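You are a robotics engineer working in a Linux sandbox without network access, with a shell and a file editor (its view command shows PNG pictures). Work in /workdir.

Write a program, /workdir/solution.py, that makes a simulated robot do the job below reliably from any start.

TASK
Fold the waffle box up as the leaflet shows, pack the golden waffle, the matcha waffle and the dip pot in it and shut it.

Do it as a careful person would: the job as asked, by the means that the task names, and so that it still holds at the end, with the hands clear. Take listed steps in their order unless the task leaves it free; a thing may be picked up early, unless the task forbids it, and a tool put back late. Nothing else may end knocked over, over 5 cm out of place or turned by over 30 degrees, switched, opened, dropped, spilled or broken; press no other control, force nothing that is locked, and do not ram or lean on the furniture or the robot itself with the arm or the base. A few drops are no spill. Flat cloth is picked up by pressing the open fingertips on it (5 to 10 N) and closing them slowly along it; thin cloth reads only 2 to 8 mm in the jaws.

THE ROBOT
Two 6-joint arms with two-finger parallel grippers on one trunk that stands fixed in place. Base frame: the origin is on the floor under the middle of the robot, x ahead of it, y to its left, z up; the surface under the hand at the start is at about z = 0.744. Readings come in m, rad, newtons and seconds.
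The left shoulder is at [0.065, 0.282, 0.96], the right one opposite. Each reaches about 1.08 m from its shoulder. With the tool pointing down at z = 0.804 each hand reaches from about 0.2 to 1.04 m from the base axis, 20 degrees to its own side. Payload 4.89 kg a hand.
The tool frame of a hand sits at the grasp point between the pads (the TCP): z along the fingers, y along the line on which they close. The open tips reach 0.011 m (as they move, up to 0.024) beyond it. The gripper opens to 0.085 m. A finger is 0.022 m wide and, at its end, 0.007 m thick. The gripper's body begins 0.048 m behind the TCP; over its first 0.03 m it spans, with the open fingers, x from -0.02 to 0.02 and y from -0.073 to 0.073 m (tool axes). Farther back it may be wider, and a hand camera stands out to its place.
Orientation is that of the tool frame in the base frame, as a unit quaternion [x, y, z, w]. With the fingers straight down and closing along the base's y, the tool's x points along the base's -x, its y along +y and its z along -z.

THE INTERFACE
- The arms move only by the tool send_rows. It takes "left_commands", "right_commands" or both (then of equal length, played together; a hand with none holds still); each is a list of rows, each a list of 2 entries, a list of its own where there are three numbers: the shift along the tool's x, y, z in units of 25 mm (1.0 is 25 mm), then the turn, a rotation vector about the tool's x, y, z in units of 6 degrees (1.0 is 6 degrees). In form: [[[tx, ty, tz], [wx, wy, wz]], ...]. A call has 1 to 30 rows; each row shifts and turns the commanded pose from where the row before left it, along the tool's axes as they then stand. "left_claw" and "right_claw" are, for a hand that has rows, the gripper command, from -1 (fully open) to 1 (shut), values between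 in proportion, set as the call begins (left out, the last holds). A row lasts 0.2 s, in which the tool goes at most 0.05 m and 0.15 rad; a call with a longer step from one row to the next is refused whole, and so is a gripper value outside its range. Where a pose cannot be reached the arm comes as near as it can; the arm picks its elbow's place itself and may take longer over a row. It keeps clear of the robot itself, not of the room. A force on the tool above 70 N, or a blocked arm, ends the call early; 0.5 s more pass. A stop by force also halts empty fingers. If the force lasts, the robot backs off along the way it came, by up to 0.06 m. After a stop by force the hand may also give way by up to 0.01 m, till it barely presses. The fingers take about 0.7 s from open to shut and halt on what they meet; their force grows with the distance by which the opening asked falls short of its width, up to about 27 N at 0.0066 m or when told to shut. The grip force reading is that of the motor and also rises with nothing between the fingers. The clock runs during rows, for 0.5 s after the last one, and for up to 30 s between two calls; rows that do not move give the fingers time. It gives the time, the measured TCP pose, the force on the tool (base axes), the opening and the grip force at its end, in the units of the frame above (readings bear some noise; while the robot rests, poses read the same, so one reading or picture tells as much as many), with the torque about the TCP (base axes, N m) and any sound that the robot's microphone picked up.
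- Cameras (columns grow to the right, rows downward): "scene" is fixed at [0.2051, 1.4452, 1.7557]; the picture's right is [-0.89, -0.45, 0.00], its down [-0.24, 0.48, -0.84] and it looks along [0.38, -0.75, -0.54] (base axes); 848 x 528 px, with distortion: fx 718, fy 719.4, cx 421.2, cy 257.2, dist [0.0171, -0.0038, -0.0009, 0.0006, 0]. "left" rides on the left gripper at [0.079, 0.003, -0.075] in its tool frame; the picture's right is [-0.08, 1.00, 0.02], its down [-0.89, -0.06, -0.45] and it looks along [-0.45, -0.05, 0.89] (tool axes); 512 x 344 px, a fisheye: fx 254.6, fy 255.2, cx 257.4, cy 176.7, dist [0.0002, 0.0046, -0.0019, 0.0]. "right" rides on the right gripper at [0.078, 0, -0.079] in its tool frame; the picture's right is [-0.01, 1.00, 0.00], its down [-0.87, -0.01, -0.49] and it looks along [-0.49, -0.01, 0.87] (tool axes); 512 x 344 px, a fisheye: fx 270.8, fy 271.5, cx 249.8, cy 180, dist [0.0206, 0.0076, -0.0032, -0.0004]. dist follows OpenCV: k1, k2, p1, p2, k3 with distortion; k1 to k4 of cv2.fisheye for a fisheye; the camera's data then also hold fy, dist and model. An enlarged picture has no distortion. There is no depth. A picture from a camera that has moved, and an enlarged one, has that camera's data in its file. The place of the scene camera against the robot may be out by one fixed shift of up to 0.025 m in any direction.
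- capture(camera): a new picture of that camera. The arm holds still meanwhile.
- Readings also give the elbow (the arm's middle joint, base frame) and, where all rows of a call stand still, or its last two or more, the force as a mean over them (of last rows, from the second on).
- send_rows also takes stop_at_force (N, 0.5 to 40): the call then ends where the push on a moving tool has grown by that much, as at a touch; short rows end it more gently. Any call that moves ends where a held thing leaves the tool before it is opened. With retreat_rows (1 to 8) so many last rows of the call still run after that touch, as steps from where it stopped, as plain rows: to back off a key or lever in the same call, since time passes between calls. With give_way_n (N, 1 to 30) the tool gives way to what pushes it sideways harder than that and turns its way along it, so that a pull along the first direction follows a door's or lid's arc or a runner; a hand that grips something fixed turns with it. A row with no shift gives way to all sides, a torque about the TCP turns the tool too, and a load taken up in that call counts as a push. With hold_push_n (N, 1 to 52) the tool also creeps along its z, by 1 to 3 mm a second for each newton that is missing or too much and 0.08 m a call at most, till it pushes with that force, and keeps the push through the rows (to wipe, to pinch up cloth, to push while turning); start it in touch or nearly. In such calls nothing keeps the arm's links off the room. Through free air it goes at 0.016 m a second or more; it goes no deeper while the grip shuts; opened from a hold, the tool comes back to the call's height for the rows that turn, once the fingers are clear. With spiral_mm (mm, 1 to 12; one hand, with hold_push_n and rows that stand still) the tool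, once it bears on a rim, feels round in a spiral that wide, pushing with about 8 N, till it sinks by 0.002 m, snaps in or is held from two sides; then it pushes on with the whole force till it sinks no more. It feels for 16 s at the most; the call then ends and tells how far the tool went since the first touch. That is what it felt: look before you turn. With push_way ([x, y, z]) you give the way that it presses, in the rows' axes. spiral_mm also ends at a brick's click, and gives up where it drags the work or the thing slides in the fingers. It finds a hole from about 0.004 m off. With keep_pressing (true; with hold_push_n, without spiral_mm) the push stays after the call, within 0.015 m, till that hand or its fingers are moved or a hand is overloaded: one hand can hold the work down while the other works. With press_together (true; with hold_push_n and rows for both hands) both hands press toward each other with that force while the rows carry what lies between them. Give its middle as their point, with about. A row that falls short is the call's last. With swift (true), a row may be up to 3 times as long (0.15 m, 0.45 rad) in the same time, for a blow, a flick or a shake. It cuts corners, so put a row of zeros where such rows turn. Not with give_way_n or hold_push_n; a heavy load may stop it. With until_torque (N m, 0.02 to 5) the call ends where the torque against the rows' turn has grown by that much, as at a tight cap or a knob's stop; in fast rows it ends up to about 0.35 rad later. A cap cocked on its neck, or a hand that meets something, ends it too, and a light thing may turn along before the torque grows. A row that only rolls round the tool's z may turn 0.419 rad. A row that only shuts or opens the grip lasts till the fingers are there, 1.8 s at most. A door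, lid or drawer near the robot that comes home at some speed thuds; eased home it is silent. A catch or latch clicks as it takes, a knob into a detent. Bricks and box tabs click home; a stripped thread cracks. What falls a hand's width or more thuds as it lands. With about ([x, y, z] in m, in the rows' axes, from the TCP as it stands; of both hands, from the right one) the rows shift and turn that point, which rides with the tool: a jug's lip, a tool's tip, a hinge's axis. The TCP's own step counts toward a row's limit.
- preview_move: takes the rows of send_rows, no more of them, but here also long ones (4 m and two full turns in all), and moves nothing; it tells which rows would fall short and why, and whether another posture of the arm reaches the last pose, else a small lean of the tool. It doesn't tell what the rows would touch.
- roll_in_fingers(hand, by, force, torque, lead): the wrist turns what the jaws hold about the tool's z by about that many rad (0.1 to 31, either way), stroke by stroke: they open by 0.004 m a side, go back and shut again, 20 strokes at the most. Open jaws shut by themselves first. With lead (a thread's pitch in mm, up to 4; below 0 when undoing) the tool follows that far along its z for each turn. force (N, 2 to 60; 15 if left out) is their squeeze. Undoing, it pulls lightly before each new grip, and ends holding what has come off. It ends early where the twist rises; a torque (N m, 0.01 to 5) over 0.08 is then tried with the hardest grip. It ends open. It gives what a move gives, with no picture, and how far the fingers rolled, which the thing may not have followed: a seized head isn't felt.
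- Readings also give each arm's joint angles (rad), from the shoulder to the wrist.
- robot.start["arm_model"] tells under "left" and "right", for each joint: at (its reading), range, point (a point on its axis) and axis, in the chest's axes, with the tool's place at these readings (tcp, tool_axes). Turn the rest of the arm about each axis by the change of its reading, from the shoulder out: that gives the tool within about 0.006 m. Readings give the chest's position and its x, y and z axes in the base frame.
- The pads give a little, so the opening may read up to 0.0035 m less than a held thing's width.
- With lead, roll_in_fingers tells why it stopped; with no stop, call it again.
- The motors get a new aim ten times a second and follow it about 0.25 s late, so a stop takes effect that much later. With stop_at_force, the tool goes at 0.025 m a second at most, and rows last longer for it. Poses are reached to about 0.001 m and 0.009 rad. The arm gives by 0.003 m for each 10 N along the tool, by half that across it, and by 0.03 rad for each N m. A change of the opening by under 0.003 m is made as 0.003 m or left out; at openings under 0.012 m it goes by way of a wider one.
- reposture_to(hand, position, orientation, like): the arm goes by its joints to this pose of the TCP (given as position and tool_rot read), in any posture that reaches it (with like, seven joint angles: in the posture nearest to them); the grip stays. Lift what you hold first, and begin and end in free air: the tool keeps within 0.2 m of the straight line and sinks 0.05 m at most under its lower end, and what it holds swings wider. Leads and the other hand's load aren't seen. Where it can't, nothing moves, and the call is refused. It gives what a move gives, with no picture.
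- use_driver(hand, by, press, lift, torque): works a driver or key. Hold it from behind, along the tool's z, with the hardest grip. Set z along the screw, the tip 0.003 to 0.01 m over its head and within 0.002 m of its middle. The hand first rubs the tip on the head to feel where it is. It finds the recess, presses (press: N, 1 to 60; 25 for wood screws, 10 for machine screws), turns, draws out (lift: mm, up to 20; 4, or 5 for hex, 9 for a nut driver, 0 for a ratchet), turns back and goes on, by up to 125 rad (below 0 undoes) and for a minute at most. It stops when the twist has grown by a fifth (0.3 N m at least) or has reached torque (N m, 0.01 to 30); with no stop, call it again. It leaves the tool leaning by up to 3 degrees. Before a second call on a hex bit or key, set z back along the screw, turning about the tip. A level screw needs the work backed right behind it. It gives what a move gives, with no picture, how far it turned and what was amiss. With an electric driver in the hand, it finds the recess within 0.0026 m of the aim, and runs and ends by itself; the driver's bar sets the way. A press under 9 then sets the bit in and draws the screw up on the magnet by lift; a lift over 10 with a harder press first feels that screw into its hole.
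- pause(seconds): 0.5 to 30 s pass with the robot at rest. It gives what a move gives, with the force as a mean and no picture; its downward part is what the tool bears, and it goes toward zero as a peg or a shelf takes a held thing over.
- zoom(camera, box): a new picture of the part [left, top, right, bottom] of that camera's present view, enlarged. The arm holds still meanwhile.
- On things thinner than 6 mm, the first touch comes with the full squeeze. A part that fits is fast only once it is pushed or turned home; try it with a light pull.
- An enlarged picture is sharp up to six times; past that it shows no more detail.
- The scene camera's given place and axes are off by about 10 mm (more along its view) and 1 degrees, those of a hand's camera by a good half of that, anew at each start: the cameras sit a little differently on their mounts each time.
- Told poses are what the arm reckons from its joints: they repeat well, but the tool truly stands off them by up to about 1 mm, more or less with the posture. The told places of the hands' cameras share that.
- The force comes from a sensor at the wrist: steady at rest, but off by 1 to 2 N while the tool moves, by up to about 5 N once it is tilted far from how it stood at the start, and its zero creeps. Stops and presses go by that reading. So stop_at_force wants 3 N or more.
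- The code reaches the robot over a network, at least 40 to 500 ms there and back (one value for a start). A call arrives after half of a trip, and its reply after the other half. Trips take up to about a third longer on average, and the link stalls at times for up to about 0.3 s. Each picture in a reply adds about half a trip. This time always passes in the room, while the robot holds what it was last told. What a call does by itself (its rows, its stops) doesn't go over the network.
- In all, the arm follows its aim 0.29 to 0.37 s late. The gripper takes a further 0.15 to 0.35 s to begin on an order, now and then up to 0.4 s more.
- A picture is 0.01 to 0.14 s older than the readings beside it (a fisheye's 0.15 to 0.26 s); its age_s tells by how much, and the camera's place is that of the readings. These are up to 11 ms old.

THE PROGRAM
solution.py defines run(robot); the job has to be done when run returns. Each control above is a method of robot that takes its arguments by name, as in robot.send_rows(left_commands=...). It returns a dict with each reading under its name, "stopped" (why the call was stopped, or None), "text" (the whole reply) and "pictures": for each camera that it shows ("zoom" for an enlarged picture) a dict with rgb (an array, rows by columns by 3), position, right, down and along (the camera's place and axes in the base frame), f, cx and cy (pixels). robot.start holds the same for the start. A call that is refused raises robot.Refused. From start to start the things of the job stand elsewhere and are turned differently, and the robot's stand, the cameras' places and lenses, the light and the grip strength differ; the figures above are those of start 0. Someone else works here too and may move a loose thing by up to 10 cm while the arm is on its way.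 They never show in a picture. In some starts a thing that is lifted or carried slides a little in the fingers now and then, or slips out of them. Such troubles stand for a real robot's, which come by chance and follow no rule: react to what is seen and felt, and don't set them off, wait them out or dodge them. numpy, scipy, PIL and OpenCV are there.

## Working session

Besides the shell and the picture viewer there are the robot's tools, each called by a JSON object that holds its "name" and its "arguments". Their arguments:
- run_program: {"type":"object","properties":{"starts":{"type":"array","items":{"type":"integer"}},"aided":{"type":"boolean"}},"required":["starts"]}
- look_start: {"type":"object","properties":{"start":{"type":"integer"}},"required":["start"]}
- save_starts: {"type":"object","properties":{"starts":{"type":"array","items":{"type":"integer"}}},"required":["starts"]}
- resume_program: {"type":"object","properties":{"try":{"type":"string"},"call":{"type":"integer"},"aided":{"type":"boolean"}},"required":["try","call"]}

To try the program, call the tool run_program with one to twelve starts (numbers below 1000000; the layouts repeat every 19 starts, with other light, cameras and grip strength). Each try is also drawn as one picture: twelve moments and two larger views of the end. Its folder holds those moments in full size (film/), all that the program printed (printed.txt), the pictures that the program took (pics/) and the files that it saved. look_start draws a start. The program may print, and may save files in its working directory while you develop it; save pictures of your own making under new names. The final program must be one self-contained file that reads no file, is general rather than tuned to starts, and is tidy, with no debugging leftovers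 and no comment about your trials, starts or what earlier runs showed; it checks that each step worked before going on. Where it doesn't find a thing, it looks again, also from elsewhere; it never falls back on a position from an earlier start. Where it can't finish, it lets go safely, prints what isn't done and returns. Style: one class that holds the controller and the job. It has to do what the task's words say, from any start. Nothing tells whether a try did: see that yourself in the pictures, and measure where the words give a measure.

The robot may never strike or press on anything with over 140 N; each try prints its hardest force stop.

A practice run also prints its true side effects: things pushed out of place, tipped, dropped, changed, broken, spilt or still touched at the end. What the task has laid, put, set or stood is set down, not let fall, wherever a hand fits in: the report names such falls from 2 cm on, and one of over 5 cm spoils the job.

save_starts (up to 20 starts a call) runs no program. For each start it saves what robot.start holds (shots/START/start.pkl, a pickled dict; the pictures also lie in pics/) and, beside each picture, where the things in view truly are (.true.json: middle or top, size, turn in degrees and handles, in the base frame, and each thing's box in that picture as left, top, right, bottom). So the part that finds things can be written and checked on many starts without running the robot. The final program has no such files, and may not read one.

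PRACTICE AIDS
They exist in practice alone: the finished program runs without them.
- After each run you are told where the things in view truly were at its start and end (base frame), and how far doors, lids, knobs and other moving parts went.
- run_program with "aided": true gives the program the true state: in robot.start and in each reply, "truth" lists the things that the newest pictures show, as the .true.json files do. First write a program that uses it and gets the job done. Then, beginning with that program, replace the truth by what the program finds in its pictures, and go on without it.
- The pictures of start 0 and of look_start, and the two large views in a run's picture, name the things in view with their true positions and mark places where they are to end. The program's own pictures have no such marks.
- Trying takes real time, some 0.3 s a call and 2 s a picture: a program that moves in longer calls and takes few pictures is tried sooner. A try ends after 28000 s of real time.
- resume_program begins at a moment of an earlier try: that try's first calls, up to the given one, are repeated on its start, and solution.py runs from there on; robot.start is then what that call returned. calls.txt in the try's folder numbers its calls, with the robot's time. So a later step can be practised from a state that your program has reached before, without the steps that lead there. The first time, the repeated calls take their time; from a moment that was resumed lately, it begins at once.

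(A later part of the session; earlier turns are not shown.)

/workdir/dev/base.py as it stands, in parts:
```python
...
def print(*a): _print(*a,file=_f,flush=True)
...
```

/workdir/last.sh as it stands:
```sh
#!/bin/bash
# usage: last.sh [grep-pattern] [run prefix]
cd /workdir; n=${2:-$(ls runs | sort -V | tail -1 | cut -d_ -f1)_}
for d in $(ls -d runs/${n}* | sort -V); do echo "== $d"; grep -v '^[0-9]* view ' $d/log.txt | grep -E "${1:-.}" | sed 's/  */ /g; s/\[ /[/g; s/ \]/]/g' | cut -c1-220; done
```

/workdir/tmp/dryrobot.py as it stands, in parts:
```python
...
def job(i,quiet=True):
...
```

{"name": "run_program", "arguments": {"starts": [6,10,25], "aided": true}}

```text
start 6: the program ran to its end; ended at 467 s after 323 calls; force stops 0; side effects: none; picture: runs/058_start6/film.png
truly, at the start (base frame, m): waffle box middle [0.777, 0.012, 0.733], turned -2.0 degrees; golden waffle middle [0.903, -0.308, 0.742], turned -7.0 degrees; waffle box inside top [0.777, 0.014, 0.735], turned -2.0 degrees; matcha waffle middle [0.721, -0.436, 0.742], turned 64.0 degrees; dip pot middle [0.868, -0.399, 0.745], turned 68.0 degrees; waffle box left back ear middle [0.663, 0.119, 0.733], turned to 0.0 degrees (shut 90.0, open 0.0); waffle box left side middle [0.659, 0.017, 0.733], turned to -0.0 degrees (shut 90.0, open 0.0); waffle box left lid wing middle [0.678, 0.22, 0.733], turned to 0.0 degrees (shut 90.0, open 0.0); waffle box left front ear middle [0.655, -0.086, 0.733], turned to -0.0 degrees (shut 90.0, open 0.0); waffle box back wall middle [0.781, 0.115, 0.733], turned to -0.0 degrees (shut 90.0, open 0.0); waffle box lid middle [0.785, 0.213, 0.733], turned to 0.0 degrees (shut 90.0, open 0.0); waffle box inner wall middle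 [0.77, -0.151, 0.733], turned to -0.0 degrees (shut 90.0, open 0.0); waffle box lid flap middle [0.788, 0.306, 0.733], turned to 0.0 degrees (shut 90.0, open 0.0)
truly, at the end (base frame, m): waffle box middle [0.777, 0.012, 0.733], turned -2.0 degrees; golden waffle middle [0.903, -0.308, 0.742], turned -7.0 degrees; waffle box inside top [0.777, 0.014, 0.735], turned -2.0 degrees; matcha waffle middle [0.721, -0.436, 0.742], turned 64.0 degrees; dip pot middle [0.862, -0.396, 0.745], turned 68.0 degrees; waffle box inner wall middle [0.77, -0.151, 0.733], turned to -0.0 degrees (shut 90.0, open 0.0); waffle box wall top middle [0.771, -0.121, 0.733], turned to -0.0 degrees (shut 90.0, open 0.0); waffle box right front ear middle [0.89, -0.095, 0.733], turned to -0.0 degrees (shut 90.0, open 0.0); waffle box front wall middle [0.772, -0.091, 0.733], turned to -0.0 degrees (shut 90.0, open 0.0); waffle box left front ear middle [0.655, -0.086, 0.733], turned to -0.0 degrees (shut 90.0, open 0.0); waffle box leaflet middle [1.049, -0.04, 0.864], turned -96.0 degrees; waffle box right side middle [0.895, 0.007, 0.733], turned to -0.0 degrees (shut 90.0, open 0.0)
truly, parts that move: waffle box left back ear turns from 90 (shut) to 0 (open) degrees: 0 at the start, 0 to 0 on the way, 0 at the end; waffle box left side turns from 90 (shut) to 0 (open) degrees: -0 at the start, -0 to -0 on the way, -0 at the end; waffle box left lid wing turns from 90 (shut) to 0 (open) degrees: 0 at the start, 0 to 0 on the way, 0 at the end; waffle box left front ear turns from 90 (shut) to 0 (open) degrees: -0 at the start, -0 to -0 on the way, -0 at the end; waffle box back wall turns from 90 (shut) to 0 (open) degrees: -0 at the start, -0 to -0 on the way, -0 at the end; waffle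 box lid turns from 90 (shut) to 0 (open) degrees: 0 at the start, 0 to 0 on the way, 0 at the end; waffle box inner wall turns from 90 (shut) to 0 (open) degrees: -0 at the start, -0 to -0 on the way, -0 at the end; waffle box lid flap turns from 90 (shut) to 0 (open) degrees: 0 at the start, 0 to 0 on the way, 0 at the end

start 10: the program ran to its end; ended at 349 s after 223 calls; force stops 0; side effects: none; picture: runs/058_start10/film.png
truly, at the start (base frame, m): waffle box middle [0.805, 0.022, 0.734], turned 149.0 degrees; golden waffle middle [0.667, -0.356, 0.742], turned 168.0 degrees; waffle box inside top [0.804, 0.02, 0.735], turned 149.0 degrees; matcha waffle middle [0.801, -0.366, 0.742], turned 64.0 degrees; dip pot middle [0.874, -0.457, 0.743], turned -38.0 degrees; waffle box lid flap middle [0.653, -0.23, 0.734], turned to 0.0 degrees (shut 90.0, open 0.0); waffle box right back ear middle [0.651, -0.005, 0.734], turned to 0.0 degrees (shut 90.0, open 0.0); waffle box right lid wing middle [0.608, -0.098, 0.734], turned to 0.0 degrees (shut 90.0, open 0.0); waffle box right side middle [0.704, 0.083, 0.734], turned to 0.0 degrees (shut 90.0, open 0.0); waffle box lid middle [0.701, -0.15, 0.734], turned to -0.0 degrees (shut 90.0, open 0.0); waffle box back wall middle [0.752, -0.066, 0.734], turned to -0.0 degrees (shut 90.0, open 0.0); waffle box left lid wing middle [0.791, -0.209, 0.734], turned to 0.0 degrees (shut 90.0, open 0.0); waffle box right front ear middle [0.757, 0.171, 0.734], turned to -0.0 degrees (shut 90.0, open 0.0)
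truly, at the end (base frame, m): waffle box middle [0.805, 0.022, 0.734], turned 149.0 degrees; golden waffle middle [0.667, -0.356, 0.742], turned 168.0 degrees; waffle box inside top [0.804, 0.02, 0.735], turned 149.0 degrees; matcha waffle middle [0.801, -0.366, 0.742], turned 64.0 degrees; dip pot middle [0.868, -0.459, 0.743], turned -43.0 degrees; waffle box left lid wing middle [0.791, -0.209, 0.734], turned to 0.0 degrees (shut 90.0, open 0.0); waffle box lid flap middle [0.653, -0.23, 0.734], turned to 0.0 degrees (shut 90.0, open 0.0); waffle box leaflet middle [1.064, -0.188, 0.865], turned -113.0 degrees; waffle box left back ear middle [0.853, -0.127, 0.734], turned to 0.0 degrees (shut 90.0, open 0.0); waffle box lid middle [0.701, -0.15, 0.734], turned to -0.0 degrees (shut 90.0, open 0.0); waffle box back wall middle [0.752, -0.066, 0.734], turned to -0.0 degrees (shut 90.0, open 0.0); waffle box left side middle [0.906, -0.039, 0.734], turned to -0.0 degrees (shut 90.0, open 0.0); waffle box right lid wing middle [0.608, -0.098, 0.734], turned to 0.0 degrees (shut 90.0, open 0.0)
truly, parts that move: waffle box lid flap turns from 90 (shut) to 0 (open) degrees: 0 at the start, 0 to 0 on the way, 0 at the end; waffle box right back ear turns from 90 (shut) to 0 (open) degrees: 0 at the start, 0 to 0 on the way, 0 at the end; waffle box right lid wing turns from 90 (shut) to 0 (open) degrees: 0 at the start, 0 to 0 on the way, 0 at the end; waffle box right side turns from 90 (shut) to 0 (open) degrees: 0 at the start, 0 to 0 on the way, 0 at the end; waffle box lid turns from 90 (shut) to 0 (open) degrees: -0 at the start, -0 to -0 on the way, -0 at the end; waffle box back wall turns from 90 (shut) to 0 (open) degrees: -0 at the start, -0 to -0 on the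 way, -0 at the end; waffle box left lid wing turns from 90 (shut) to 0 (open) degrees: 0 at the start, 0 to 0 on the way, 0 at the end; waffle box right front ear turns from 90 (shut) to 0 (open) degrees: -0 at the start, -0 to -0 on the way, -0 at the end

start 25: the program ran to its end; ended at 468 s after 364 calls; force stops 0; side effects: none; picture: runs/058_start25/film.png
truly, at the start (base frame, m): waffle box middle [0.777, 0.012, 0.733], turned -2.0 degrees; golden waffle middle [0.903, -0.308, 0.742], turned -7.0 degrees; waffle box inside top [0.777, 0.014, 0.735], turned -2.0 degrees; matcha waffle middle [0.721, -0.436, 0.742], turned 64.0 degrees; dip pot middle [0.868, -0.399, 0.745], turned 68.0 degrees; waffle box left back ear middle [0.663, 0.119, 0.733], turned to 0.0 degrees (shut 90.0, open 0.0); waffle box left lid wing middle [0.678, 0.22, 0.733], turned to 0.0 degrees (shut 90.0, open 0.0); waffle box left side middle [0.659, 0.017, 0.733], turned to -0.0 degrees (shut 90.0, open 0.0); waffle box back wall middle [0.781, 0.115, 0.733], turned to -0.0 degrees (shut 90.0, open 0.0); waffle box lid middle [0.785, 0.213, 0.733], turned to 0.0 degrees (shut 90.0, open 0.0); waffle box lid flap middle [0.788, 0.306, 0.733], turned to 0.0 degrees (shut 90.0, open 0.0); waffle box left front ear middle [0.655, -0.086, 0.733], turned to -0.0 degrees (shut 90.0, open 0.0); waffle box right back ear middle [0.899, 0.11, 0.733], turned to 0.0 degrees (shut 90.0, open 0.0); waffle box right lid wing middle [0.892, 0.212, 0.733], turned to 0.0 degrees (shut 90.0, open 0.0); waffle box front wall middle [0.772, -0.091, 0.733], turned to -0.0 degrees (shut 90.0, open 0.0); waffle box right side middle [0.895, 0.007, 0.733], turned to -0.0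 degrees (shut 90.0, open 0.0)
truly, at the end (base frame, m): waffle box middle [0.777, 0.012, 0.733], turned -2.0 degrees; golden waffle middle [0.903, -0.308, 0.742], turned -7.0 degrees; waffle box inside top [0.777, 0.014, 0.735], turned -2.0 degrees; matcha waffle middle [0.721, -0.436, 0.742], turned 64.0 degrees; dip pot middle [0.792, -0.423, 0.745], turned 74.0 degrees; waffle box inner wall middle [0.77, -0.151, 0.733], turned to -0.0 degrees (shut 90.0, open 0.0); waffle box wall top middle [0.771, -0.121, 0.733], turned to -0.0 degrees (shut 90.0, open 0.0); waffle box front wall middle [0.772, -0.091, 0.733], turned to -0.0 degrees (shut 90.0, open 0.0); waffle box right front ear middle [0.89, -0.095, 0.733], turned to -0.0 degrees (shut 90.0, open 0.0); waffle box left front ear middle [0.655, -0.086, 0.733], turned to -0.0 degrees (shut 90.0, open 0.0); waffle box right side middle [0.895, 0.007, 0.733], turned to -0.0 degrees (shut 90.0, open 0.0)
truly, parts that move: waffle box left back ear turns from 90 (shut) to 0 (open) degrees: 0 at the start, 0 to 0 on the way, 0 at the end; waffle box left lid wing turns from 90 (shut) to 0 (open) degrees: 0 at the start, 0 to 0 on the way, 0 at the end; waffle box left side turns from 90 (shut) to 0 (open) degrees: -0 at the start, -0 to -0 on the way, -0 at the end; waffle box back wall turns from 90 (shut) to 0 (open) degrees: -0 at the start, -0 to -0 on the way, -0 at the end; waffle box lid turns from 90 (shut) to 0 (open) degrees: 0 at the start, 0 to 0 on the way, 0 at the end; waffle box lid flap turns from 90 (shut) to 0 (open) degrees: 0 at the start, 0 to 0 on the way, 0 at the end; waffle box left front ear turns from 90 (shut) to 0 (open) degrees: -0 at the start, -0 to -0 on the way, -0 at the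 end; waffle box right back ear turns from 90 (shut) to 0 (open) degrees: 0 at the start, 0 to 0 on the way, 0 at the end
```

```bash
cd /workdir && ./last.sh | grep -v resync
```

```text
== runs/058_start6
6 [51. 51. 26.]
38 l15: -0.3/0.12 0.1/0.03 0.5/0.50 up 7 
72 l30: -0.2/0.05 0.2/0.05 0.6/0.43 => -1.9/8.4 up 11 
111 l0: -0.0/0.03 0.4/0.03 0.8/0.38 1.2/0.42 => -2.1/8.0 up 11 
151 l15: -0.3/0.08 0.1/0.10 0.5/0.03 0.9/0.50 => -2.1/7.9 up 11 
181 l30: -0.2/0.08 0.2/0.03 0.6/0.68 up 11 
228 l0: -0.0/0.08 0.4/0.03 0.8/0.00 1.2/0.03 1.6/1.47 => -2.1/8.9 up 10 
268 l15: -0.3/0.25 0.1/0.03 0.5/0.05 0.9/0.73 => -2.1/7.8 up 11 
301 l30: -0.2/0.08 0.2/0.00 0.6/0.68 => -1.9/7.3 up 11 
345 l0: -0.0/0.05 0.4/0.08 0.8/0.05 1.2/0.05 1.6/1.25 up 11 
385 l15: -0.3/0.05 0.1/0.08 0.5/0.08 0.9/1.15 => -1.9/7.8 up 11 
431 l30: -0.2/0.18 0.2/0.05 0.6/0.28 1.0/0.20 1.4/1.40 => -2.1/9.4 up 12 
466 l0: -0.0/0.05 0.4/0.03 0.8/0.60 => -2.1/7.0 up 12 
== runs/058_start10
7 [50. 50. 22.]
41 l15: -0.3/0.03 0.1/0.03 0.5/0.43 up 12 
77 l30: -0.2/0.05 0.2/0.05 0.6/1.60 => -1.9/11.3 up 12 
127 l15: -0.3/0.03 0.1/0.10 0.5/0.05 0.9/0.38 1.3/0.43 => -2.7/11.1 up 12 
160 l30: -0.2/0.08 0.2/0.10 0.6/0.45 up 12 
211 l15: -0.3/0.12 0.1/0.05 0.5/0.10 0.9/0.05 1.3/1.02 => -2.7/9.8 up 12 
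254 l30: -0.2/0.05 0.2/0.28 0.6/0.05 1.0/2.07 => -1.9/11.9 up 11 
304 l15: -0.3/0.03 0.1/0.08 0.5/0.08 0.9/0.03 1.3/0.70 => -2.7/11.1 up 11 
348 l30: -0.2/0.10 0.2/0.03 0.6/0.35 1.0/0.58 => -1.9/10.8 up 12 
== runs/058_start25
6 [51. 51. 26.]
72 l15: -0.3/0.05 0.1/0.05 0.5/0.00 0.9/0.08 1.3/0.12 1.7/0.10 2.1/0.10 2.5/0.10 2.9/0.08 up 0 
106 l30: -0.2/0.10 0.2/0.05 0.6/0.62 => -3.3/4.0 up 10 
154 l15: -0.3/0.03 0.1/0.05 0.5/0.05 0.9/0.10 1.3/0.05 1.7/0.47 => -4.8/4.8 up 11 
212 l30: -0.2/0.08 0.2/0.05 0.6/0.05 1.0/0.00 1.4/0.10 1.8/0.10 2.2/0.10 2.6/0.08 up 8 
279 l15: -0.3/0.08 0.1/0.05 0.5/0.03 0.9/0.10 1.3/0.05 1.7/0.03 2.1/0.05 2.5/0.05 2.9/0.60 => -5.9/4.2 up 11 
339 l30: -0.2/0.00 0.2/0.03 0.6/0.03 1.0/0.12 1.4/0.10 1.8/0.03 2.2/0.08 2.6/0.05 => -5.5/3.5 up 11 
406 l15: -0.3/0.10 0.1/0.10 0.5/0.05 0.9/0.10 1.3/0.05 1.7/0.08 2.1/0.03 2.5/0.05 2.9/0.08 => -5.9/3.4 up 11 
466 l30: -0.2/0.10 0.2/0.03 0.6/0.00 1.0/0.03 1.4/0.10 1.8/0.05 2.2/0.05 2.6/0.05 => -5.5/3.1 up 11 
```

```bash
cd /workdir
cat > tmp/p1.py <<'EOF'
exec(open('/workdir/tmp/dryrobot.py').read())
for i in [*range(19),20,24,25,31,40,1000]:
    try: s=job(i)
    except Exception as e: continue
    print(i,*[tuple(int(v) for v in f.size) for f in s.foods.values()][1:],sum(f.size[1] for f in s.foods.values()),end=' | ')
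EOF
python3 tmp/p1.py; ./last.sh "LW" 053_ | tail -12 | cut -c1-120
```

```text
0 (100, 47, 19) (46, 46, 24) 140.0 | 1 (103, 48, 20) (44, 44, 25) 140.0 | 2 (99, 47, 19) (48, 48, 23) 142.0 | 3 (107, 50, 19) (50, 50, 24) 150.0 | 4 (108, 51, 22) (49, 49, 26) 151.0 | 5 (105, 49, 19) (46, 46, 25) 144.0 | 6 (102, 48, 22) (51, 51, 26) 147.0 | 7 (105, 50, 19) (44, 44, 23) 144.0 | 8 (102, 48, 21) (48, 48, 25) 144.0 | 9 (104, 49, 21) (50, 50, 23) 148.0 | 10 (99, 46, 21) (50, 50, 22) 142.0 | 11 (95, 45, 20) (49, 49, 24) 139.0 | 12 (97, 46, 19) (47, 47, 22) 139.0 | 13 (110, 52, 20) (44, 44, 25) 148.0 | 14 (110, 52, 21) (50, 50, 25) 154.0 | 15 (95, 44, 21) (46, 46, 23) 134.0 | 16 (109, 51, 22) (50, 50, 25) 152.0 | 17 (103, 48, 20) (45, 45, 22) 141.0 | 18 (102, 48, 19) (50, 50, 23) 146.0 | 24 (105, 49, 19) (46, 46, 25) 144.0 | 31 (97, 46, 19) (47, 47, 22) 139.0 | 40 (99, 47, 19) (48, 48, 23) 142.0 | 1000 (97, 46, 19) (47, 47, 22) 139.0 | 1337 sw l [-14.8 33.3] F [4. 4.5] LBE=83.1 LLW=95.6 L=13.7
1339 sw l [43.5 76.3] F [0.3 -0.2] LLW=48
1349 sw l [-30. 18.9] F [2.2 4.4] LLW=141.9 L=12.6
1350 sw l [-30.8 17.8] F [0.7 5.] LLW=145.1
1361 sw l [25.5 84.9] F [0. -0.3] LLW=86.5
1368 fit_box share 0.61 n 122 [737.2 188.7 748.3 29.3] true-est [-4.4 10.8 43.2] yaw -1.3 t24 F 23/? LW 84/86
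1441 sw l [51.8 8.1] F [-0.1 -0.4] RLW=17.7
1446 sw l [-13.7 33.1] F [2.5 2.8] RLW=113.7
1449 sw l [44.9 75.4] F [0. -0.6] RLW=58.3
1457 sw l [-28.8 18.4] F [2.6 2.1] RLW=153.7
1458 sw l [-29.8 17.] F [0.9 2.6] RLW=156
1469 sw l [25.5 85.] F [-0.1 -0.1] RLW=88.7
```

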